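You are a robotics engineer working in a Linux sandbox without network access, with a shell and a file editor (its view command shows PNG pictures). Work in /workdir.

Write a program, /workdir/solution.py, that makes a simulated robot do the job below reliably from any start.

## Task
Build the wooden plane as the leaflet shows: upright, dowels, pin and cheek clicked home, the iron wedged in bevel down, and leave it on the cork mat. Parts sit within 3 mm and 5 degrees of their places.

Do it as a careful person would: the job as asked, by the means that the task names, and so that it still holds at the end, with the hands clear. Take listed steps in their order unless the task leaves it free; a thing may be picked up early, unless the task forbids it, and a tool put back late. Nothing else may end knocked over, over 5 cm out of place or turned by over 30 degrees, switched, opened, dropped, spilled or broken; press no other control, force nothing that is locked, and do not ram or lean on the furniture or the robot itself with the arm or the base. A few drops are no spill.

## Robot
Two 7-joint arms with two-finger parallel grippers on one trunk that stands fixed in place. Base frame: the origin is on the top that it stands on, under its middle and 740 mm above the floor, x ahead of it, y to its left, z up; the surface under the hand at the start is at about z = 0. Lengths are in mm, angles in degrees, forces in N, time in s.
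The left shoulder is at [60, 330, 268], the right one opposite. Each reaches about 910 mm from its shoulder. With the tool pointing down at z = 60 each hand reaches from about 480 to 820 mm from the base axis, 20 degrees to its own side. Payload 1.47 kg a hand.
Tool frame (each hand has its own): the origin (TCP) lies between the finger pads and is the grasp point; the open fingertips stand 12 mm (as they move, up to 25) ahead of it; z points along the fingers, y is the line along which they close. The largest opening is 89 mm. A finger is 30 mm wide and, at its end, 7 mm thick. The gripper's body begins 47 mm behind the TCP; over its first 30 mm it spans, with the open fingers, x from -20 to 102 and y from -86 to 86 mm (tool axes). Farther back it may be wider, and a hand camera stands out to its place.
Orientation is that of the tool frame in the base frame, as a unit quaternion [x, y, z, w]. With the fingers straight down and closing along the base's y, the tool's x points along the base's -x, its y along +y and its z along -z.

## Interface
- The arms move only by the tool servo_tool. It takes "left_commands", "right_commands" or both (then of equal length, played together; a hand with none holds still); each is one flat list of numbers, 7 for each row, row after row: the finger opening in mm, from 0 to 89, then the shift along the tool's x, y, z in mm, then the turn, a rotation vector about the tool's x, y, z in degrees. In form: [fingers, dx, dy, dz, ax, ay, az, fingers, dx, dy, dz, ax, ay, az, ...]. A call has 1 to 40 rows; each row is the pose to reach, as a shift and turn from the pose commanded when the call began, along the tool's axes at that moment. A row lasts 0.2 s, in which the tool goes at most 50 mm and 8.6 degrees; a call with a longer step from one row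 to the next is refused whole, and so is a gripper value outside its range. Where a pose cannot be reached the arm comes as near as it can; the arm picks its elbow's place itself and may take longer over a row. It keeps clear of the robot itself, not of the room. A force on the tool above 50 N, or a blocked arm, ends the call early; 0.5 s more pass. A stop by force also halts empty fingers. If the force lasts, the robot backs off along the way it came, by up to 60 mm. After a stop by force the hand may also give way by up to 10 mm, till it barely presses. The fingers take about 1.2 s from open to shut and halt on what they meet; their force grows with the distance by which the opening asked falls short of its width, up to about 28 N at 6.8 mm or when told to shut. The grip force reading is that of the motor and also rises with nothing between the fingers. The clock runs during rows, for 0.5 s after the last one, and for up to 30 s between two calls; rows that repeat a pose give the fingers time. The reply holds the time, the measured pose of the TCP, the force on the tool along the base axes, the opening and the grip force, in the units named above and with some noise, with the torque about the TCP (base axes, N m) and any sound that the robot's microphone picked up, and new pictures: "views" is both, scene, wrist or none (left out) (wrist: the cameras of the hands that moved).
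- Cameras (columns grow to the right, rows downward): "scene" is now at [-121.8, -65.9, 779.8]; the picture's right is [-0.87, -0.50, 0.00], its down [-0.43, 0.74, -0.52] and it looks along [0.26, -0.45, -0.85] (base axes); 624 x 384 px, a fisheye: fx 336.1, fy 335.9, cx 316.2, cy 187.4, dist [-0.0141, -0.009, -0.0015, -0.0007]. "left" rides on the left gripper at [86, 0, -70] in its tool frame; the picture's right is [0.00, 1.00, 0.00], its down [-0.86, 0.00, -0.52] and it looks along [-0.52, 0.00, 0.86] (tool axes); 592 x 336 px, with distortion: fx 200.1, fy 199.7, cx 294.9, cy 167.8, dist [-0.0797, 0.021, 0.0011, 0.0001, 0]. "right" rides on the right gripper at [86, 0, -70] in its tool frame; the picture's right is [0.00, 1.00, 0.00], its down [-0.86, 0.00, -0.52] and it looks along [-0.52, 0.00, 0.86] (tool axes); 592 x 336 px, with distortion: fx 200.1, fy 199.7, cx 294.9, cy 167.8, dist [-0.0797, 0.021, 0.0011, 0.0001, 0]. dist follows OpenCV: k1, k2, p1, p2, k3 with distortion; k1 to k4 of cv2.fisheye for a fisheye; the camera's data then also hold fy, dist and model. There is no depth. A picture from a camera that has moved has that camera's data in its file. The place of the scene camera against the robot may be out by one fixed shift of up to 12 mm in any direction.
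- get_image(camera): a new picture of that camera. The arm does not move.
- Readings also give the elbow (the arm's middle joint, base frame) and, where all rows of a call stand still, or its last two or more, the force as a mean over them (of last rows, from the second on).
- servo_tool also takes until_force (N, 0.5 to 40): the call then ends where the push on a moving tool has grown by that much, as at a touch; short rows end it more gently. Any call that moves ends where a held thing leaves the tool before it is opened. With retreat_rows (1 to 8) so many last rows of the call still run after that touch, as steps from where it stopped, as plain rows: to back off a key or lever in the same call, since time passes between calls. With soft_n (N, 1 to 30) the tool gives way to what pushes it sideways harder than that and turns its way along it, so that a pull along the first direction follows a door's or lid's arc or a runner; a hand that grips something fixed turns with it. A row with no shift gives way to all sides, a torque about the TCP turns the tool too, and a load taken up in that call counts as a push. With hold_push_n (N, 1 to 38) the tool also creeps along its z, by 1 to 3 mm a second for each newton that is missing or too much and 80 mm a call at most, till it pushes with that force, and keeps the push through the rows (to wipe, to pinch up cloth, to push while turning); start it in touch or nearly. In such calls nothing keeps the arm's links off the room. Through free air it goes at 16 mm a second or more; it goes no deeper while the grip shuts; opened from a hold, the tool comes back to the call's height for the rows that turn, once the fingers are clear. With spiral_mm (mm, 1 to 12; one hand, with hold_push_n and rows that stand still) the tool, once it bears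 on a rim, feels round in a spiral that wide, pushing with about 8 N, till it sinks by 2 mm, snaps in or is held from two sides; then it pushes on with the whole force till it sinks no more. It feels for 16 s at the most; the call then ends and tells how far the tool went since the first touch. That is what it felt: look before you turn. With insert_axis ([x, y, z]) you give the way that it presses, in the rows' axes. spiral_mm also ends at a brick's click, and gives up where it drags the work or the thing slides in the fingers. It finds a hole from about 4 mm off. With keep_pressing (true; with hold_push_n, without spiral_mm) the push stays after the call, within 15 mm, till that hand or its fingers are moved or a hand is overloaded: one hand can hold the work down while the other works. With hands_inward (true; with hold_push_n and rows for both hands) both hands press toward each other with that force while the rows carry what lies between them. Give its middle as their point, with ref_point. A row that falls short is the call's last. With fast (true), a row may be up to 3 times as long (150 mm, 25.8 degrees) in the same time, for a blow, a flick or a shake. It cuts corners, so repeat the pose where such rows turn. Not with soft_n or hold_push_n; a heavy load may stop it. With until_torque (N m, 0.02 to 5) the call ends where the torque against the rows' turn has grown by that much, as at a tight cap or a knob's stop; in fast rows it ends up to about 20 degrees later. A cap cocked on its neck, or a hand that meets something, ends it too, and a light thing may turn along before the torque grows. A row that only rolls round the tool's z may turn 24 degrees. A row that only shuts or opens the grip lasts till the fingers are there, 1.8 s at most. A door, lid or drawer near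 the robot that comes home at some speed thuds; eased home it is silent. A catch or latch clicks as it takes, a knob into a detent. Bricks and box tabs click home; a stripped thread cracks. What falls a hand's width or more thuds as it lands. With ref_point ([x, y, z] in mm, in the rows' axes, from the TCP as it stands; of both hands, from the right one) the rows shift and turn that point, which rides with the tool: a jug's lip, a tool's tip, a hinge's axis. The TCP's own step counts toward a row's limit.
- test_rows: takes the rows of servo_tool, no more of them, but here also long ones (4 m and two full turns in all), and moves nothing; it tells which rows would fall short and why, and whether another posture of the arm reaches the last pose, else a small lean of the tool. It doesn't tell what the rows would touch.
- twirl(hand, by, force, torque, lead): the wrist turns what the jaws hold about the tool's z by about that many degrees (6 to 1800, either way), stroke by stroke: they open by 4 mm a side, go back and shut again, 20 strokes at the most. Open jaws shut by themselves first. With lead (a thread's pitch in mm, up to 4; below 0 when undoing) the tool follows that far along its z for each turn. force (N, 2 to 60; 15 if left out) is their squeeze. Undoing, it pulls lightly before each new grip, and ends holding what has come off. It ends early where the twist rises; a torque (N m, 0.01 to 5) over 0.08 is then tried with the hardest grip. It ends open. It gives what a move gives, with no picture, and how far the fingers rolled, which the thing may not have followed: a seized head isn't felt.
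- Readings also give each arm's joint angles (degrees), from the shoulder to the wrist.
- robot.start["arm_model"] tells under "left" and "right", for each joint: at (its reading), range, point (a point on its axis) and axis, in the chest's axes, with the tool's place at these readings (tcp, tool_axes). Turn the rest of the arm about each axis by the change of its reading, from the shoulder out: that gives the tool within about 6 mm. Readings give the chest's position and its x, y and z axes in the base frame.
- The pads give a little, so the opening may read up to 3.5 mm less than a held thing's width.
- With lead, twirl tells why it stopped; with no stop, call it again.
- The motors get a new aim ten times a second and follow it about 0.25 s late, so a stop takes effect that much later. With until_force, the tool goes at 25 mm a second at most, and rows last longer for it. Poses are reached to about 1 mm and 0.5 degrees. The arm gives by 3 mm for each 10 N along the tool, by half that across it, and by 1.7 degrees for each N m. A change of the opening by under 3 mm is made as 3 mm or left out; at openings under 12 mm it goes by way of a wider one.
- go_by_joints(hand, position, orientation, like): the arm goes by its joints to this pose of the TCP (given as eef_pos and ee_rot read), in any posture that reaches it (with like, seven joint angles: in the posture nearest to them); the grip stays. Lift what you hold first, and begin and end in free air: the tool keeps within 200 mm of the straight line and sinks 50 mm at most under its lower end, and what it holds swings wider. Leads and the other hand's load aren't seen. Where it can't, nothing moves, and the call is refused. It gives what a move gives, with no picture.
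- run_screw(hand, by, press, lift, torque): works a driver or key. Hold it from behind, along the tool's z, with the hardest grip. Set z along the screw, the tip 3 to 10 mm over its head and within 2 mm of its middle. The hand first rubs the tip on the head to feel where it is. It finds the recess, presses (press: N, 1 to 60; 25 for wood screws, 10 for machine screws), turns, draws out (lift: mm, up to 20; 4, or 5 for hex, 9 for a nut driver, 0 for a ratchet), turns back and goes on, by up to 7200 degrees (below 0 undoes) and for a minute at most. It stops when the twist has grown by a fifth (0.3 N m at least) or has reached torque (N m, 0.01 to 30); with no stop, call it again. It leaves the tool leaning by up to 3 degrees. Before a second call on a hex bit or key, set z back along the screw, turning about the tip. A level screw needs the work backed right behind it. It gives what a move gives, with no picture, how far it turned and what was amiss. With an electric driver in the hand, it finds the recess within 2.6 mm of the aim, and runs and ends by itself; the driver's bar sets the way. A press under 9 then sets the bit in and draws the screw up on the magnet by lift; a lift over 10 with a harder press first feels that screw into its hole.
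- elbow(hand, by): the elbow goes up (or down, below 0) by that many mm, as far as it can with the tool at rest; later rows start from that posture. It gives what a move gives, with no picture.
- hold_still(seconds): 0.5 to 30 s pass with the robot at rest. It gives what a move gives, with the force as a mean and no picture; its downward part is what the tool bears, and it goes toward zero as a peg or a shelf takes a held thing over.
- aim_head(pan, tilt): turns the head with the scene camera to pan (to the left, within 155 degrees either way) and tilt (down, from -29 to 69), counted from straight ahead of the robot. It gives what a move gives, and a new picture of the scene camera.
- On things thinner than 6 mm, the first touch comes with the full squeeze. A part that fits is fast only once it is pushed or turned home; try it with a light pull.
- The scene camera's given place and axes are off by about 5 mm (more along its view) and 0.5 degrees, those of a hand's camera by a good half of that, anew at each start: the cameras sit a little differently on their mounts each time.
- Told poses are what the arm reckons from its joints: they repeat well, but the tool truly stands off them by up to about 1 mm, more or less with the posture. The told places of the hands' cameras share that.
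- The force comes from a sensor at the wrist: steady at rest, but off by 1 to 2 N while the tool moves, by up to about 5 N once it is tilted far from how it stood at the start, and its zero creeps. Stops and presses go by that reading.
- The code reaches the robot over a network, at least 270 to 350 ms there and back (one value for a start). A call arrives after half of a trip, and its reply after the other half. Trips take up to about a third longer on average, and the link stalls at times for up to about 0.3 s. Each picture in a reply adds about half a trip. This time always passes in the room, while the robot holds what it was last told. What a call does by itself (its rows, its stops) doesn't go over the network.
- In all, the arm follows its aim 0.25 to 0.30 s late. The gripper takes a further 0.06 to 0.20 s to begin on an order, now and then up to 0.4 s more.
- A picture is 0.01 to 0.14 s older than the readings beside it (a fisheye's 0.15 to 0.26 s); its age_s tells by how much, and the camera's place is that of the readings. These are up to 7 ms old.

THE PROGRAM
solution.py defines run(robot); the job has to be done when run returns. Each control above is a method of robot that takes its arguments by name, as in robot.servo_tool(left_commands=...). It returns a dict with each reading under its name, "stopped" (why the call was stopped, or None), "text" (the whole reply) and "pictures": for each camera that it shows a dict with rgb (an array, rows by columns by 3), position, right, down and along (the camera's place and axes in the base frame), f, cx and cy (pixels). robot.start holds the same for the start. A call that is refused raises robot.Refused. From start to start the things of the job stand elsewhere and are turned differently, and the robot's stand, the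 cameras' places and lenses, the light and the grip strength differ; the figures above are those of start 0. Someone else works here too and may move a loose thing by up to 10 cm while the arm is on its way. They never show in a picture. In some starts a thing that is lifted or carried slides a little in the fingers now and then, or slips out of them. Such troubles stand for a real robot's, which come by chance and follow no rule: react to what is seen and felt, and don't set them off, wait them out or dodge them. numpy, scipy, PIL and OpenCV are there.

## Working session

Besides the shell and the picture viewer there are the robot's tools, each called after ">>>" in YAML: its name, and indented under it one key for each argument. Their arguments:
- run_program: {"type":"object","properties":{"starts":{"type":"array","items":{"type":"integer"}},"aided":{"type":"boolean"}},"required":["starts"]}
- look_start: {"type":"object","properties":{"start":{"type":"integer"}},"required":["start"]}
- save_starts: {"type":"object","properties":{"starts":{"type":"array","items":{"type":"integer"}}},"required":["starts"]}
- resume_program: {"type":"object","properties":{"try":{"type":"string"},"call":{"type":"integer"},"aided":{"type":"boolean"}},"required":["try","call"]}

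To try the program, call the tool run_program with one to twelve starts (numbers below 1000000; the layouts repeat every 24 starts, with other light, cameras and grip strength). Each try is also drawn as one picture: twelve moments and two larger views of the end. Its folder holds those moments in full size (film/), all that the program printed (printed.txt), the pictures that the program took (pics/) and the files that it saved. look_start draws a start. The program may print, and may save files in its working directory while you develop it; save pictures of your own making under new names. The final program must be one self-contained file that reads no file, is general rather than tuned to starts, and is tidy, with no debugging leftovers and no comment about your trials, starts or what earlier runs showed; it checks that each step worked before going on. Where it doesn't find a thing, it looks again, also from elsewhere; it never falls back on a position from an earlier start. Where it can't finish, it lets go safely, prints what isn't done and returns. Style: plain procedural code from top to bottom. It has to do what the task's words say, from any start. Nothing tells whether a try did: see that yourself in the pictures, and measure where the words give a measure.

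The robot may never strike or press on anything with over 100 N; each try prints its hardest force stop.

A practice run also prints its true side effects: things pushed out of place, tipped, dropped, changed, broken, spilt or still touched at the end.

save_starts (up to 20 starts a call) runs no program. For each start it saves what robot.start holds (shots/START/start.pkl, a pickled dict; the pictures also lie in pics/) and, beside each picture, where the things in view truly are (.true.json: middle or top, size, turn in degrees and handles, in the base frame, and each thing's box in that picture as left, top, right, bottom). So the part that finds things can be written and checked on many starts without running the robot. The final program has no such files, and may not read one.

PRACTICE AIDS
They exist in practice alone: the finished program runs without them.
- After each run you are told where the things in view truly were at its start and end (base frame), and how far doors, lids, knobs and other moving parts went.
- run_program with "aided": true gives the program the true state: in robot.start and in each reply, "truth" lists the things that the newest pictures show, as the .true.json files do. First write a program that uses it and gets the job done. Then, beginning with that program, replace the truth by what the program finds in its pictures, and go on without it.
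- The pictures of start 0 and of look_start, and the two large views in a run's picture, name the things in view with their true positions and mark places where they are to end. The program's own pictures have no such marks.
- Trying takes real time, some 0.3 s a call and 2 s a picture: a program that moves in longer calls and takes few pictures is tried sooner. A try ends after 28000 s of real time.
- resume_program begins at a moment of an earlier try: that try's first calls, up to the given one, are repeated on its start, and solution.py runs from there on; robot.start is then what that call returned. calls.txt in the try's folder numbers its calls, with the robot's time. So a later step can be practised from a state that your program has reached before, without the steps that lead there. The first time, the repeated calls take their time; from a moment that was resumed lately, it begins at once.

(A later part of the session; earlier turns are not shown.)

View /tmp/m.png

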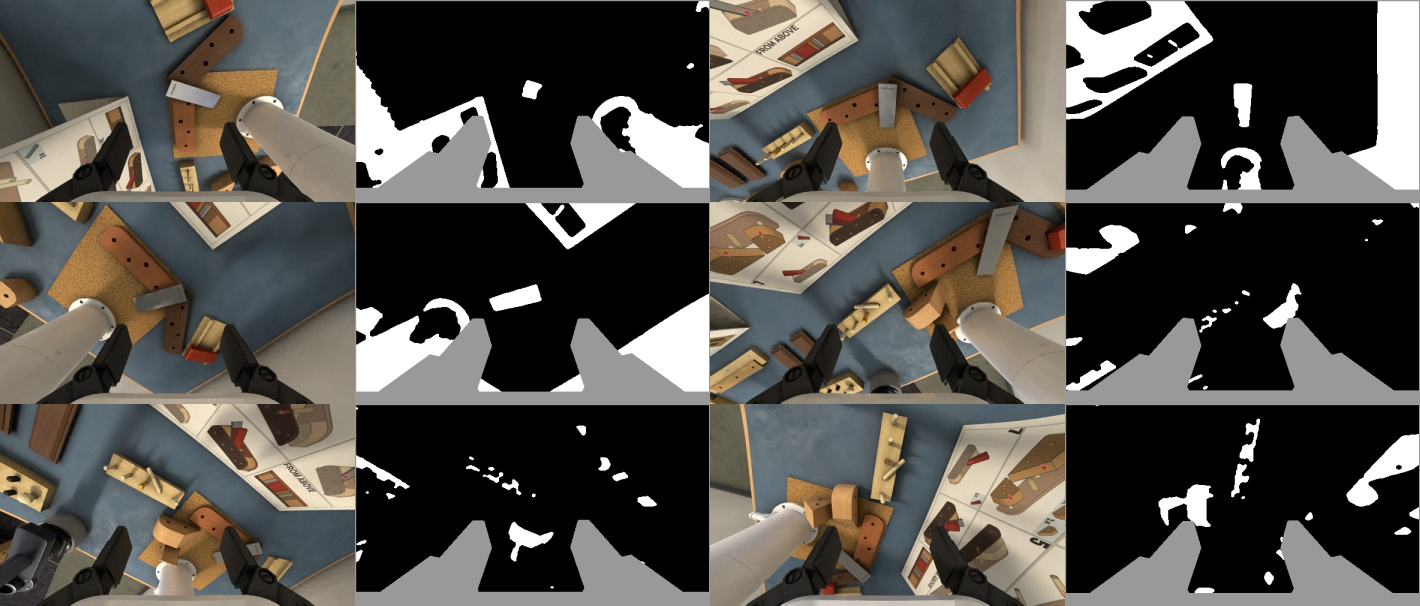

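```bash
cd /workdir; wc -l src/*.py dev/*; cat src/10_base.py
```

```text
  363 src/10_base.py
   97 src/20_cam.py
   93 src/30_holes.py
  104 src/40_outline.py
  213 src/50_find.py
  118 src/55_rod.py
   65 src/57_loose.py
  379 src/60_steps.py
    7 dev/build.sh
   34 dev/cam.py
    2 dev/ev.sh
   88 dev/hook.py
   23 dev/inject.py
   17 dev/kin.py
   67 dev/lib0.py
   16 dev/mont.py
   40 dev/off.py
    6 dev/pm.py
   18 dev/slides.py
   14 dev/sum.py
 1764 total
"""Builds the wooden plane with the right arm and its hand camera.

Lengths are in mm, angles in degrees, forces in N; poses are 4 x 4 matrices.
A wooden part's frame has x toward the toe, y up from the sole and z across the plane,
from the cherry cheek toward the walnut one, with z = 0 on the face that the part lies on.
The frames of the iron and the wedge lie in the middle of their undersides, with x toward the thin end.
The upright body's frame lies in the middle of its sole, with x toward the toe and z up.
"""
import itertools

import cv2
import numpy as np
from scipy.optimize import least_squares, minimize
from scipy.spatial import ConvexHull
from scipy.spatial.transform import Rotation

COLUMN = np.array([60.0, -330.0])
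SHOULDER = np.array([60.0, -330.0, 268.0])
WRIST = np.array([0.0, 0.0, -247.0])
CAMERA = np.array([86.0, 0.0, -70.0])
MAST = [((-50, -28, 0), (76, 28, 120)), ((-40, -25, 120), (35, 25, 400))]
WALL_Y = -730.0
LEAFLET_HALF, LEAFLET_DEPTH, LEAFLET_HEIGHT = 210.0, 96.5, 265.0
MAT_TOP, REST_TOP, ROD = 4.0, 16.0, 55.0
HOLES = np.array([[76, 30], [54, 14], [-26, 16], [-72, 24], [6.9, 35]], float)
SLOTS = [68, 34, -34, -68, 0]
HEEL_END = [(-67, 52), (-87, 44), (-95, 24), (-95, 0)]
TOE_END = [(95, 0), (95, 30), (89, 45), (73, 52)]
WOOD = {
    "cherry": {"outline": HEEL_END + TOE_END, "thick": 9, "seat": 0, "holes": [0, 1, 2, 3, 4]},
    "heel": {"outline": HEEL_END + [(20, 0), (-32, 52)], "thick": 40, "seat": 9, "holes": [2, 3]},
    "toe": {"outline": TOE_END + [(51, 52), (28, 3), (28, 0)], "thick": 40, "seat": 9, "holes": [0, 1]},
    "walnut": {"outline": HEEL_END + TOE_END, "thick": 9, "seat": 49, "holes": [0, 1, 2, 3, 4]},
}
# ln(red / green) and ln(green / blue), counted from those of the blue table.
TINTS = {"cherry": (0.63, 0.60), "walnut": (0.48, 0.41), "heel": (0.40, 0.49), "toe": (0.40, 0.49),
         "block": (0.305, 0.465), "dowel": (0.265, 0.355), "iron": (0.18, 0.17), "leaflet": (0.18, 0.17),
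         "cork": (0.46, 0.66)}

state = {}


class Setback(Exception):
    """What spoilt one try at a step."""


# ---------------------------------------------------------------- geometry

def shift(x, y, z):
    pose = np.eye(4)
    pose[:3, 3] = x, y, z
    return pose


def turn(x=0.0, y=0.0, z=0.0):
    """The turn by this rotation vector."""
    pose = np.eye(4)
    pose[:3, :3] = cv2.Rodrigues(np.radians(np.array([x, y, z], float)))[0]
    return pose


def flat(x, y, z, yaw):
    return shift(x, y, z) @ turn(z=yaw)


def down(yaw=0.0, lean=0.0):
    """Fingers down with the camera looking toward yaw; a positive lean tips them that way."""
    return turn(z=yaw) @ turn(y=180.0 - lean)


def polar(bearing, radius, height, yaw=0.0, lean=0.0):
    """A tool pose counted from the arm's column; at yaw 0 the camera looks toward the column."""
    return flat(*COLUMN, height, bearing) @ shift(radius, 0, 0) @ down(180 + yaw, lean)


def inverse(pose):
    return np.linalg.inv(pose)


def apply(pose, points):
    return np.asarray(points, float) @ pose[:3, :3].T + pose[:3, 3]


def rotation_vector(pose):
    return Rotation.from_matrix(pose[:3, :3]).as_rotvec(degrees=True)


def yaw_of(pose):
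    return float(np.degrees(np.arctan2(pose[1, 0], pose[0, 0])))


def wrap(angle):
    return (angle + 180.0) % 360.0 - 180.0


def apart(first, second):
    """The distance and the angle between two poses."""
    return (float(np.linalg.norm(first[:3, 3] - second[:3, 3])),
            float(np.linalg.norm(rotation_vector(inverse(first) @ second))))


def raised(pose, height):
    return shift(0, 0, height) @ pose


def unit(vector):
    return np.asarray(vector, float) / np.linalg.norm(vector)


def prism(outline, low, high):
    return np.array([(x, y, z) for z in (low, high) for x, y in outline], float)


def rectangle(half_x, half_y):
    return [(-half_x, -half_y), (half_x, -half_y), (half_x, half_y), (-half_x, half_y)]


def ring(radius, count):
    angles = np.linspace(0, 2 * np.pi, count, endpoint=False)
    return radius * np.c_[np.cos(angles), np.sin(angles)]


def tip_ahead(width):
    """How far the fingertips stand ahead of the TCP at this opening."""
    return float(np.sqrt(55.0 ** 2 - (width / 2 - 9.0) ** 2) - 30.5)


# ---------------------------------------------------------------- the arm's model

def joint_chain(angles):
    """The tool's pose, and a point and the axis of each joint, at these joint angles."""
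    model = state["model"]
    carried, points, axes = shift(*state["chest"]), [], []
    for point, axis, reading, angle in zip(model["point"], model["axis"], model["at"], angles):
        point, axis = np.array(point), unit(axis)
        points.append(apply(carried, point))
        axes.append(carried[:3, :3] @ axis)
        carried = carried @ shift(*point) @ turn(*(axis * (angle - reading))) @ shift(*-point)
    tool = shift(*model["tcp"])
    tool[:3, :3] = Rotation.from_matrix(np.array(model["tool_axes"]).T).as_matrix()
    return carried @ tool, np.array(points), np.array(axes)


def solve_joints(pose, swivel):
    """Joint angles for a pose with the third joint at swivel, or None."""
    wrist = apply(pose, WRIST)[:2] - COLUMN
    angles = np.array([np.degrees(np.arctan2(wrist[1], wrist[0])), -20, 0, 145, 0, 55, 0], float)
    tool, _, axes = joint_chain(angles)
    angles[6] = rotation_vector(pose @ inverse(tool)) @ axes[6]
    for _ in range(80):
        angles[2] += np.clip(swivel - angles[2], -6, 6)
        tool, points, axes = joint_chain(angles)
        error = np.r_[pose[:3, 3] - tool[:3, 3], 200 * np.radians(rotation_vector(pose @ inverse(tool)))]
        if np.linalg.norm(error) < 0.2 and abs(angles[2] - swivel) < 1e-6:
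            return np.r_[wrap(angles[:3]), angles[3], wrap(angles[4:])]
        jacobian = np.vstack([np.cross(axes, tool[:3, 3] - points).T, 200 * axes.T])
        jacobian[:, 2] = 0
        step = np.degrees(jacobian.T @ np.linalg.solve(jacobian @ jacobian.T + 25 * np.eye(6), error))
        angles += step * min(1.0, 15 / (np.abs(step).max() + 1e-9))
    return None


def posture_for(poses):
    """The strain of the posture that stays farthest off the joints' ends at these poses, and its first angles."""
    low = np.array([-165, -70, -165, 20, -120, 12, -155])
    high = np.array([165, 70, 165, 174, 120, 150, 155])
    best, least = None, np.inf
    for swivel in (0, 35, -35, 70, -70):
        strain, solutions = 0.04 * abs(swivel), []
        for pose in poses:
            angles = solve_joints(pose, swivel) if strain < least else None
            if angles is None:
                strain = np.inf
                break
            over = np.maximum(low - angles, 0) + np.maximum(angles - high, 0)
            strain += over @ [1, 0.2, 1, 1, 0.2, 0.2, 0.5] + 0.003 * abs(angles[6]) + 5 * max(angles[3] - 180, 0)
            solutions.append(angles)
        if strain < least:
            best, least = solutions[0], strain
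    return least, best


def hand_corners(opening):
    """Points in the tool's frame that span the fingers, the camera and the wrist."""
    finger, knuckle = opening / 2 + 8, opening / 2 + 42
    corners = [(x, y, z) for x in (-18, 18) for y, z in ((finger, tip_ahead(opening)), (knuckle, -47), (knuckle, -77))]
    corners += [(x, 33, z) for x in (-33, 33) for z in (-150, -295)]
    corners += [(102, 25, -47), (105, 25, -100), (47, 0, -295), (-47, 0, -295)]
    return np.array([(x, side * y, z) for x, y, z in corners for side in (-1, 1)])


def room_at(points):
    """How far each of the points stays from the wall, the column, the mast and the leaflet."""
    room = np.minimum(points[:, 1] - WALL_Y, np.linalg.norm(points[:, :2] - COLUMN, axis=1) - 45)
    for low, high in MAST:
        room = np.minimum(room, np.maximum(np.subtract(low, points), np.subtract(points, high)).max(1))
    if "leaflet" in state["at"]:
        x, y, z = apply(inverse(state["at"]["leaflet"]), points).T
        room = np.minimum(room, np.max([z * LEAFLET_DEPTH / LEAFLET_HEIGHT - y, np.abs(x) - LEAFLET_HALF,
                                        z - LEAFLET_HEIGHT], axis=0))
    return room


def awkwardness(pose, opening):
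    """How near a tool pose brings the arm to its joints' ends, to its own column and to the room."""
    off_column = np.linalg.norm(apply(pose, hand_corners(89))[:, :2] - COLUMN, axis=1).min()
    return (posture_for([pose])[0] + 2 * max(10 - room_at(apply(pose, hand_corners(opening))).min(), 0)
            + 2 * max(72 - off_column, 0))


def grip_costs(grips, places, opening):
    """For each grip, a tool pose in a part's frame, how awkward it is with the part at these places."""
    return np.array([0.3 * rank + sum(awkwardness(place @ grip, opening) for place in places)
                     for rank, grip in enumerate(grips)])


def between(start, end, step=30.0, step_turn=6.0):
    """Evenly spaced poses on the straight way from start to end."""
    distance, angle = apart(start, end)
    count = int(max(1, np.ceil(distance / step), np.ceil(angle / step_turn)))
    change = inverse(start) @ end
    return [start @ shift(*(change[:3, 3] * k / count)) @ turn(*(rotation_vector(change) * k / count))
            for k in range(1, count + 1)]


def curve(start, end, lift, outward, level):
    """Poses on a curve round the arm's column; its middle is lifted, bowed outward and levelled as told."""
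    ends = []
    for pose in (start, end):
        x, y = pose[:2, 3] - COLUMN
        bearing, yaw = np.degrees(np.arctan2(y, x)), np.degrees(np.arctan2(-pose[0, 1], pose[1, 1]))
        tilt = rotation_vector(inverse(down(yaw)) @ pose)
        ends.append(np.array([bearing, np.hypot(x, y), pose[2, 3], wrap(yaw - bearing - 180), *tilt]))
    ends[0][3] = wrap(ends[0][3] + state["roll"]) - state["roll"]
    poses = []
    for along in np.linspace(0, 1, 25):
        bearing, radius, height, yaw, *tilt = ends[0] + (ends[1] - ends[0]) * along
        bow = min(1.0, 1.3 * np.sin(np.pi * along))
        poses.append(polar(bearing, radius + outward * bow, height + lift * bow, yaw)
                     @ turn(*(np.array(tilt) * (1 - level * bow))))
    return poses


def way(start, end):
    """Rows from one hover to another that keep the hand and its load clear, and the arm from folding up."""
    corners = np.vstack([hand_corners(state["opening"])] + ([state["held"]["corners"]] if state["held"] else []))

    def trouble(bows):
        cost = 0.1 * bows[0] + 0.1 * abs(bows[1]) + 5 * bows[2]
        for pose in curve(start, end, *bows):
            points = apply(pose, corners)
            cost += 3 * max(15 - room_at(points).min(), 0) + max(state["clear height"] - points[:, 2].min(), 0)
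            cost += max(230 - np.linalg.norm(apply(pose, WRIST) - SHOULDER), 0)
        return cost

    poses = [start]
    for pose in curve(start, end, *min(itertools.product((0, 40, 90), (0, -30, 30), (0, 1)), key=trouble)):
        distance, angle = apart(poses[-1], pose)
        if distance > 15 or angle > 3:
            poses += between(poses[-1], pose, 40, 8)
    return poses[1:] + between(poses[-1], end)


# ---------------------------------------------------------------- moving

def measured(reply, hand="right"):
    pose = shift(*reply[hand + "_eef_pos"])
    pose[:3, :3] = Rotation.from_quat(reply[hand + "_ee_rot"]).as_matrix()
    return pose


def take_in(reply):
    state["tool"] = state["aim"] = measured(reply)
    state["width"], state["force"] = reply["right_width"], np.array(reply["right_wrist_force"])
    state["roll"] = reply["right_joint angles"][6]
    state["heard"] += str(reply.get("heard") or "")
    return reply


def rows_for(poses, start, opening):
    rows = []
    for pose in poses:
        change = inverse(start) @ pose
        rows += [opening, *change[:3, 3], *rotation_vector(change)]
    return [float(value) for value in rows]


def follow(poses, rest=1, **options):
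    """Plays the poses as rows, repeats the last one rest times, and tells why it stopped early, if it did."""
    poses = list(poses) + [poses[-1]] * rest
    while True:
        start, part, poses = state["aim"], poses[:40], poses[40:]
        rows = rows_for(part, start, state["opening"])
        stopped = take_in(state["robot"].servo_tool(right_commands=rows, **options))["stopped"] or ""
        if "row's line" in stopped:
            line = [pose for a, b in zip([start] + part, part) for pose in between(a, b, 0.25)]
            state["aim"] = min(line, key=lambda pose: np.linalg.norm(pose[:3, 3] - state["tool"][:3, 3]))
        elif not stopped:
            state["aim"] = part[-1]
        if state["held"] and ("left the tool" in stopped or state["width"] < state["held"]["width"] - 4):
            state["let go"], state["held"] = state["tool"], None
            log("   DROPPED", state["tool"][:3, 3])
            raise Setback("the part slipped out of the fingers")
        if stopped or not poses:
            return stopped


def glide(poses):
    """Follows poses through free air and tells whether the last one was reached."""
    for _ in range(2):
        stopped = follow(poses)
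        distance, angle = apart(poses[-1], state["tool"])
        if not stopped and distance < 2 and angle < 2:
            return True
        state["aim"] = state["tool"]
        if stopped or distance > 15:
            break
        poses = between(state["aim"], poses[-1])
    return False


def move(pose, step=30.0):
    if not glide(between(state["aim"], pose, step)):
        raise Setback("the hand was kept from a pose")


def feel(pose, force, step=3.0):
    """Goes straight toward a pose and tells whether the push grew by force on the way."""
    return bool(follow(between(state["aim"], pose, step, step), rest=2, until_force=force))


def set_fingers(opening):
    state["opening"] = opening
    follow([state["aim"]], rest=2)


def reach_of(*poses):
    """Whether the arm reaches the poses "now", only "in another posture", or "not at all"."""
    text = state["robot"].test_rows(right_commands=rows_for(poses, state["aim"], state["opening"]))["text"]
    return "now" if "fall short" not in text else "not at all" if "no clear posture" in text else "in another posture"


def take_posture(pose, *later):
    """Goes by the joints to a pose, in a posture that suits the later poses too; tells whether it got there."""
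    like = posture_for([pose, *later])[1]
    if like is not None:
        try:
            take_in(state["robot"].go_by_joints(
                hand="right", position=[float(v) for v in pose[:3, 3]],
                orientation=[float(v) for v in Rotation.from_matrix(pose[:3, :3]).as_quat()],
                like=[float(v) for v in like]))
        except state["robot"].Refused:
            pass
    return apart(pose, state["tool"])[0] < 60 and glide(between(state["aim"], pose))


def travel(pose, *later):
    """Goes from one hover to another; tells whether it got there with the later poses in reach."""
    if glide(way(state["aim"], pose)):
        reach = reach_of(*later) if later else "now"
        if reach != "in another posture":
            return reach == "now"
    return take_posture(pose, *later) and (not later or reach_of(*later) == "now")
```

```bash
cd /workdir; cat src/60_steps.py | head -520
```

```text
# ---------------------------------------------------------------- handling parts

UP = np.array([0.0, 0.0, 1.0])
PECKS = [(x, y, 0.0) for x, y in [(0, 0), *ring(1.4, 6), *ring(2.7, 12)]]


def pinch(x, y, height, yaw, lean, width):
    """The grip whose fingertips stand at x, y of a part's frame, with their lower corners at height."""
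    tips = shift(x, y, height + 15 * abs(np.sin(np.radians(lean))))
    return tips @ down(yaw, lean) @ shift(0, 0, -tip_ahead(width))


def edge_grips(places, height):
    """Grips across a wooden part's sole and top, each given as (x, yaw, lean)."""
    return [pinch(x, 26, height, yaw, lean, 52) for x, yaw, lean in places]


def grasp(pose, grip, width, corners, play=16):
    """Comes down on a part and shuts the fingers on it; gives the grip as it came out."""
    state["opening"] = width + play
    move(raised(pose @ grip, 55))
    if feel(pose @ grip, 8) and state["tool"][2, 3] > (pose @ grip)[2, 3] + 3:
        raise Setback("the fingers met something on their way down")
    set_fingers(max(width - 12, 0))
    if abs(state["width"] - width) > 2.5:
        raise Setback("the fingers did not close on the part")
    x, _, z = (inverse(pose @ grip) @ state["tool"])[:3, 3]
    grip = grip @ shift(x, 0, z)
    state["held"] = {"grip": grip, "width": width, "corners": apply(inverse(grip), corners), "source": state["aim"]}
    return grip


def release(hover):
    """Takes the push off the tool, opens the fingers and draws back to a hover."""
    state["let go"], state["held"] = state["tool"], None
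    follow([state["tool"]], rest=2)
    set_fingers(min(state["width"] + 16, 89))
    clear = shift(*(hover[:3, 3] - state["aim"][:3, 3]) * 0.4) @ state["aim"]
    glide(between(state["aim"], clear, 8) + between(clear, hover))


def feed(seat, back, mouth, offsets):
    """Feeds the held part toward its seat, from back, till it is past the mouth; gives the seat that took it."""
    if feel(shift(*back * (mouth + 5)) @ seat, 5):
        raise Setback("the part has slid in the fingers")
    for offset in offsets:
        place = shift(*offset) @ seat
        move(shift(*back * (mouth + 5)) @ place, 4)
        for force, least in ((5, 0.9), (10, 2.5)):
            touched = feel(shift(*back * (mouth - 4.5)) @ place, force, 1)
            depth = mouth - (state["tool"][:3, 3] - place[:3, 3]) @ back
            log("   feed", np.array(offset), "depth %.1f" % depth)
            if not touched or depth > 2.5:
                return place
            if depth < -2.5:
                raise Setback("the part has slid in the fingers")
            if depth < least:
                break
    move(shift(*back * (mouth + 5)) @ seat, 4)
    raise Setback("the part did not find its way in")


def clear_hand():
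    """Lays a held part down where it was taken, and raises the open hand."""
    if state["held"]:
        source, lowest = state["held"]["source"], apply(state["aim"], state["held"]["corners"])[:, 2].min()
        glide(between(state["aim"], raised(state["aim"], max(state["clear height"] - lowest, 5)), 10))
        travel(raised(source, 85))
        move(raised(source, 30))
        feel(raised(source, -4), 5)
    release(raised(state["tool"], np.clip(150 - state["tool"][2, 3], 10, 100)))


def prod(point, direction, tool, force, depth):
    """Pushes with the shut fingertips on a point, along a direction; tool gives their orientation."""
    def at(ahead):
        return shift(*(point + direction * ahead - tool[:3, 3])) @ tool @ shift(0, 0, -tip_ahead(0))

    state["opening"] = 0
    travel(raised(at(-25), 30), at(0))
    move(at(-12), 10)
    feel(at(depth), force, 1)
    move(at(-25), 10)
    move(raised(at(-25), 50))


# ---------------------------------------------------------------- the leaflet's steps

def bring(name, grips, width, target, corners):
    """Carries a thing low over the mat to the target, where the arm can work on it."""
    for _ in range(4):
        pose, grip = locate(name, grips, target, 70 if name == "upright" else 100)
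        distance, angle = apart(pose, target)
        if distance < 5 and angle < 3:
            return
        grip = grasp(pose, grip, width, corners)
        move(raised(pose @ grip, 8), 4)
        move(raised(target @ grip, 6), 10)
        feel(raised(target @ grip, -3), 5, 1)
        release(raised(target @ grip, 80))
        state["at"][name] = target
    raise Setback("it does not stay where it is set down")


def lay_body(name="body", slack=20):
    """Lays the cherry cheek, with all that is on it, where the arm can work on all of it."""
    site = state["at"]["mat"] @ flat(68, 0, MAT_TOP, -90)
    distance, angle = apart(state["at"][name], site)
    if name == "cherry" or distance > slack or angle > 10:
        places = [(side * x, yaw + side * skew, lean) for x, skew in ((50, 0), (60, 0), (60, 12))
                  for lean in (-15, -25, -35, -45) for side, yaw in ((1, 0), (-1, 180))]
        bring(name, edge_grips(places, 1.5), 52, site, wood_solid("cherry")[1])
    state["at"]["body"] = state["at"][name]


def rod_grips(rod, radius, tops):
    """Free tool poses on a fallen rod: those that let it be stood up at once if there are any, else all others."""
    def grips(alongs, yaws, leans, width):
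        tools = [flat(*apply(rod, [0, 0, ROD / 2 + along]), yaw_of(rod @ turn(y=-90)) + yaw)
                 @ pinch(ahead, 0, -radius - 1, 0, lean, width)
                 for (lean, ahead), along, yaw in itertools.product(leans, alongs, yaws)]
        return free_of(tops, tools, width + 12)

    lies = rod[2, 2] < 0.2
    standing = [(20, 0), (13, 0)]
    tools = grips((16, 9), [180], standing, 2 * radius) + (grips((-16, -9), [0], standing, 2 * radius) if lies else [])
    others = [(0, 0), (0, 10), (0, -10), (20, 11), (-20, -11), (35, 11), (-35, -11)]
    return ([tool for tool in tools if awkwardness(tool, 24) < 25]
            or grips((0, 15, -15), (0, 180), others, 2 * radius) + (grips([0], (90, -90), others, ROD) if lies else []))


def stand_rod(number):
    """Finds a rod that has left the fingers, stands it on the cherry cheek if it has fallen, and gives its place."""
    corners = rod_solid(number)[1]
    radius, body, tops = corners[:, 0].max(), state["at"]["body"], tops_of_things()
    stands = [body @ flat(x, 38, 9, yaw) for x in (-48, 34) for yaw in range(0, 360, 20)]
    beds = [body @ flat(14, y, 9 + radius, yaw) @ turn(y=90) @ shift(0, 0, -ROD / 2) for y in (34, 42) for yaw in (0, 180)]
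    for _ in range(4):
        rod = find_rod(number)
        if rod[2, 2] > 0.95:
            return shift(*apply(rod, [0, 0, ROD / 2])[:2], 6)
        tool = hover_over(np.eye(4), rod_grips(rod, radius, tops), None, 85)
        if tool is None:
            raise Setback("there is no room for the fingers at the fallen rod")
        if rod[2, 2] < 0.2 and tool[:3, 0] @ rod[:3, 2] < 0:
            rod = rod @ shift(0, 0, ROD) @ turn(x=180)
        width = ROD if abs(tool[:3, 1] @ rod[:3, 2]) > 0.7 else 2 * radius
        grip = grasp(rod, inverse(rod) @ tool, width, corners, 12)
        move(raised(tool, 85), 10)
        for places in (stands, beds):
            tool = hover_over(np.eye(4), free_of(tops, [place @ grip for place in places], width + 16), None, 70)
            if tool is not None:
                break
        else:
            raise Setback("there is no room to set the fallen rod down")
        move(raised(tool, 10), 10)
        feel(raised(tool, -6), 3, 1)
        release(raised(tool @ shift(0, 0, -30), 65))
    raise Setback("the fallen rod does not stay on its end")


def end_miss(picture, end):
    """How far the held rod's chamfered end is seen off this point along the fingers' width, as a level shift."""
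    toward, misses = unit((picture["told"][:3, 3] - end) * [1, 1, 0]), np.arange(-9, 9, 0.2)
    tints = sample(picture["tint"], project(picture, end + (2.7 + misses[:, None]) * toward))
    rod, beyond = np.median(tints[:20], 0), np.median(tints[-20:], 0)
    miss = misses[np.cumsum((tints - (rod + beyond) / 2) @ (rod - beyond)).argmax()]
    return toward * miss * (np.linalg.norm(rod - beyond) > 0.15)


def fit_rod(number):
    """Takes a dowel or the pin from its slot in the block and clicks it into its hole in the cherry cheek."""
    lay_body()
    name, corners = rod_solid(number)
    width, in_cheek = np.ptp(corners[:, 0]), shift(*HOLES[number], 3)
    hold = shift(0, 0, ROD) @ down(0, -15 if number < 2 else 15)
    if number in state["in block"]:
        block, grip = locate("block", [flat(SLOTS[number], 0, 8, yaw) @ hold for yaw in (0, 180)], height=75)
        tool = block @ grip
    else:
        locate("body", [in_cheek @ hold], height=75)
        place = stand_rod(number)
        tools = [place @ turn(z=yaw) @ hold for yaw in range(0, 360, 30)]
        tool = hover_over(np.eye(4), free_of(tops_of_things(), tools, width + 16), None, 75)
        if tool is None:
            raise Setback("the rod stands out of the hand's reach")
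    grip = grasp(tool @ inverse(hold), hold, width, corners)
    state["in block"].discard(number)
    move(raised(tool, 78), 10)
    body, _ = locate("body", [in_cheek @ grip], height=75)
    beside = body @ shift(0, 10, 6) @ in_cheek @ grip
    move(raised(beside, 16), 15)
    if not feel(raised(beside, -10), 3, 2):
        raise Setback("the rod's end did not meet the cheek")
    log("   probe %.1f" % (state["tool"][2, 3] - beside[2, 3]))
    length = state["tool"][2, 3] - beside[2, 3]
    move(raised(state["aim"], 5), 5)
    miss = end_miss(look(), raised(state["tool"] @ inverse(grip), -length)[:3, 3])
    log("   end miss", miss); watch()
    seat = shift(*(length * UP - miss)) @ body @ in_cheek @ grip
    move(raised(seat, 11), 5)
    state["heard"] = ""
    seat = feed(seat, UP, 6, PECKS)
    for force in (24, 32):
        if "snap" not in state["heard"]:
            feel(raised(seat, -force * 0.42), force - max(state["force"][2], 0), 1)
    if "snap" not in state["heard"]:
        raise Setback("no click was heard")
    state["built"].append((name, apply(in_cheek, corners)))
    release(raised(seat, 75))


def fit_wood(name, places):
    """Slides a block or the walnut cheek down over the rods; the cheek is pressed till it clicks."""
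    lay_body()
    part = WOOD[name]
    grips = edge_grips(places, 1.5 if name == "walnut" else 20)
    mouth = 58 - part["seat"]
    _, grip = locate(name, grips, raised(state["at"]["body"], part["seat"]))
    body, _ = locate("body", [raised(grip, part["seat"])])
    source, grip = locate(name, grips, raised(body, part["seat"]))
    grip = grasp(source, grip, 52, wood_solid(name)[1])
    move(raised(source @ grip, 80), 15)
    seat = raised(body, part["seat"]) @ grip
    if not travel(raised(seat, mouth + 18), seat):
        raise Setback("the arm did not get over the body")
    look(); watch()
    state["heard"] = ""
    seat = feed(seat, UP, mouth, PECKS)
    held, state["held"] = state["held"], None
    if name == "walnut":
        feel(raised(seat, -14), 30, 1)
    else:
        feel(raised(seat, -4), 8)
    log("   seat %.1f" % (state["tool"][2, 3] - seat[2, 3]))
    if "snap" not in state["heard"] and state["tool"][2, 3] - seat[2, 3] > mouth - 3 and state["width"] > 48:
        state["held"] = held
        raise Setback("it did not come down on its seat")
    release(raised(seat, 100))
    in_view, alike = share(look(), name, apply(body, inner_points(part["outline"], part["seat"] + part["thick"])))
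    log("   CHECK", name, "%.2f %.2f" % (in_view, alike)); watch()
    if alike < 0.5:
        raise Setback("it is not seen on the body")
    state["built"].append(wood_solid(name, part["seat"]))


def press_walnut():
    """Presses on the walnut cheek if it has not clicked yet."""
    for x in (0, -45, 55):
        if "snap" not in state["heard"]:
            body = state["at"]["body"]
            prod(apply(body, [x, 22, 58]), -UP, body @ down(180, 0), 35, 16)
    if "snap" not in state["heard"]:
        raise Setback("no click was heard")


def roll_over():
    """Rolls the body over the edge of its sole with the shut fingertips, which stroke up its top as they push."""
    def pushing(angle, gap):
        _, y, z = apply(turn(x=angle), [0, 52, 49])
        return pinch(3, y + gap, z - 8, 180, -25, 0)

    locate("body", [pushing(0, -26)], height=85)
    lay_body(slack=12)
    body, _ = locate("body", [pushing(0, -26)], height=85)
    set_fingers(0)
    move(raised(body @ pushing(0, 18), 35))
    if feel(body @ pushing(0, 18), 6):
        raise Setback("the fingers met something on their way down")
    follow([body @ pushing(angle, np.interp(angle, (0, 30), (16, 8))) for angle in np.linspace(0, 55, 19)], until_force=10)
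    move(raised(state["aim"], 60))
    set_fingers(89)
    upright = spot(look(), "upright", body @ shift(0, -33, 0))
    if upright is None:
        raise Setback("the body did not roll onto its sole")
    state["at"]["upright"] = upright


def set_upright():
    grips = [shift(x, 0, 42) @ down(180, -35) for x in (-20, -35, -50, -65)]
    bring("upright", grips, 58, state["at"]["mat"] @ flat(86, 0, MAT_TOP, -90), prism(rectangle(95, 29), 0, 52))


def drive_home(name, bed, grip):
    """Pushes the held iron down to the mat, or the held wedge in till it is tight or has reached its place."""
    if name == "iron":
        feel(bed @ shift(0, 0, -0.5) @ grip, 5, 1)
        return
    for depth in np.arange((inverse(bed) @ state["aim"] @ inverse(grip))[0, 3] + 1.25, 16, 1.25):
        follow([bed @ shift(depth, 0, -0.2 - 0.2 * depth) @ grip])
        sunk = (bed @ grip)[2, 3] - state["tool"][2, 3]
        log("   drive %.1f sunk %.1f F %.1f" % (depth, sunk, np.linalg.norm(state["force"])))
        if sunk > 1.5 or np.linalg.norm(state["force"]) > 26:
            return


def fit_blade(name):
    """Slides the iron down the bed to the sole, or drives the wedge in between the iron and the pin."""
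    if name == "iron":
        in_body, mouth, near = BED @ shift(-58, 0, 0), 71.5, -18
        grips = [pinch(-45, 0, -3.5, 180, -15, 38), pinch(-53, 0, -3, 0, 0, 38), pinch(-53, 0, -5, 0, -15, 38)]
    else:
        in_body, mouth, near = BED @ shift(-55.7, 0, 4), 56.3, -4
        grips = [pinch(-30, 0, 1, yaw, lean, 38) for yaw, lean in ((180, -15), (0, 0), (0, -15), (0, 10))]
    body, _ = locate("upright", [shift(-20, 0, 42) @ down(180, -35)], height=90)
    source, grip = locate(name, grips, body @ in_body, 80)
    if name == "iron" and source[2, 3] < REST_TOP - 1:
        grip = raised(grip, 4)
    grip = grasp(source, grip, 38, BLADES[name])
    move(raised(source @ grip, 10), 4)
    move(raised(source @ grip, 105), 15)
    bed = body @ in_body
    back, across = -bed[:3, 0], bed[:3, 1]
    seat = bed @ shift(0, 0, 1.8) @ grip
    if not travel(raised(shift(*back * (mouth + 8)) @ seat, 45), seat):
        raise Setback("the arm did not get over the body")
    move(shift(*back * (mouth + 8)) @ seat, 10)
    look(); watch()
    place = feed(seat, back, mouth - 3, [across * side for side in (0, 1.2, -1.2, 2.4, -2.4)])
    bed = shift(*(place[:3, 3] - seat[:3, 3])) @ bed
    state["held"], state["clear height"] = None, 102.0
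    feel(bed @ shift(near, 0, 1.2) @ grip, 8, 2)
    thick_end, thin_end = (BLADES[name][side * BLADES[name][:, 0] > 0] for side in (-1, 1))
    butt = np.vstack([thick_end, 0.65 * thick_end + 0.35 * thin_end])
    for _ in range(3):
        drive_home(name, bed, grip)
        release(raised(state["tool"] @ shift(0, 0, -30), 40))
        seen, fitting = fit_outline([look()], [(name, butt)], bed)
        log("   CHECK", name, (inverse(bed) @ seen)[:3, 3], "%.2f" % fitting); watch()
        if fitting < 0.4:
            raise Setback("it is not seen in the body")
        if (inverse(bed) @ seen)[0, 3] > -4:
            return
        grip = grasp(seen, grip, 38, BLADES[name])
        state["held"] = None
    raise Setback("it does not go home")


def begin(robot):
    """Notes the start and brings both hands up and clear of the leaflet."""
    state.update({"robot": robot, "model": robot.start["arm_model"]["right"], "opening": 89.0, "heard": "",
                  "chest": np.array(robot.start["chest position"], float), "mount": np.zeros(6), "at": {},
                  "held": None, "clear height": 72.0, "in block": set(range(5)), "built": [wood_solid("cherry")]})
    take_in(robot.start)
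    left = measured(robot.start, "left")
    over = shift(left[0, 3] - 40, left[1, 3], 380) @ down()
    poses = between(left, over, 40) + between(over, shift(330, 220, 420) @ down(), 40)
    take_in(robot.servo_tool(left_commands=rows_for(poses, left, 89.0)))
    x, y, z = state["tool"][:3, 3]
    move(shift(min(x, 370), y, max(z, 360 if x > 300 else 300)) @ down())


def look_around():
    find_surroundings()
    calibrate()
    find_surroundings()
    survey((80, 45, -45, -85))


STEPS = [
    ("look around", look_around),
    ("lay out the cherry cheek", lay_body, "cherry"),
    ("click in the first dowel", fit_rod, 0),
    ("click in the second dowel", fit_rod, 1),
    ("click in the third dowel", fit_rod, 2),
    ("click in the fourth dowel", fit_rod, 3),
    ("click in the pin", fit_rod, 4),
    ("fit the heel block", fit_wood, "heel", [(-50, yaw, lean) for yaw in (0, 180) for lean in (10, -10, 25, -25)]),
    ("fit the toe block", fit_wood, "toe", [(62, yaw, lean) for yaw in (0, 180) for lean in (10, -10, 25, -25)]),
    ("put on the walnut cheek", fit_wood, "walnut",
     [(-10, 180, -15), (-30, 180, -15), (-30, 180, -5), (0, 180, 0), (15, 180, 15), (30, 180, 10), (10, 180, 25)]),
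    ("click the walnut cheek home", press_walnut),
    ("roll the body upright", roll_over),
    ("set the body square on the mat", set_upright),
    ("put in the iron", fit_blade, "iron"),
    ("drive in the wedge", fit_blade, "wedge"),
]
```

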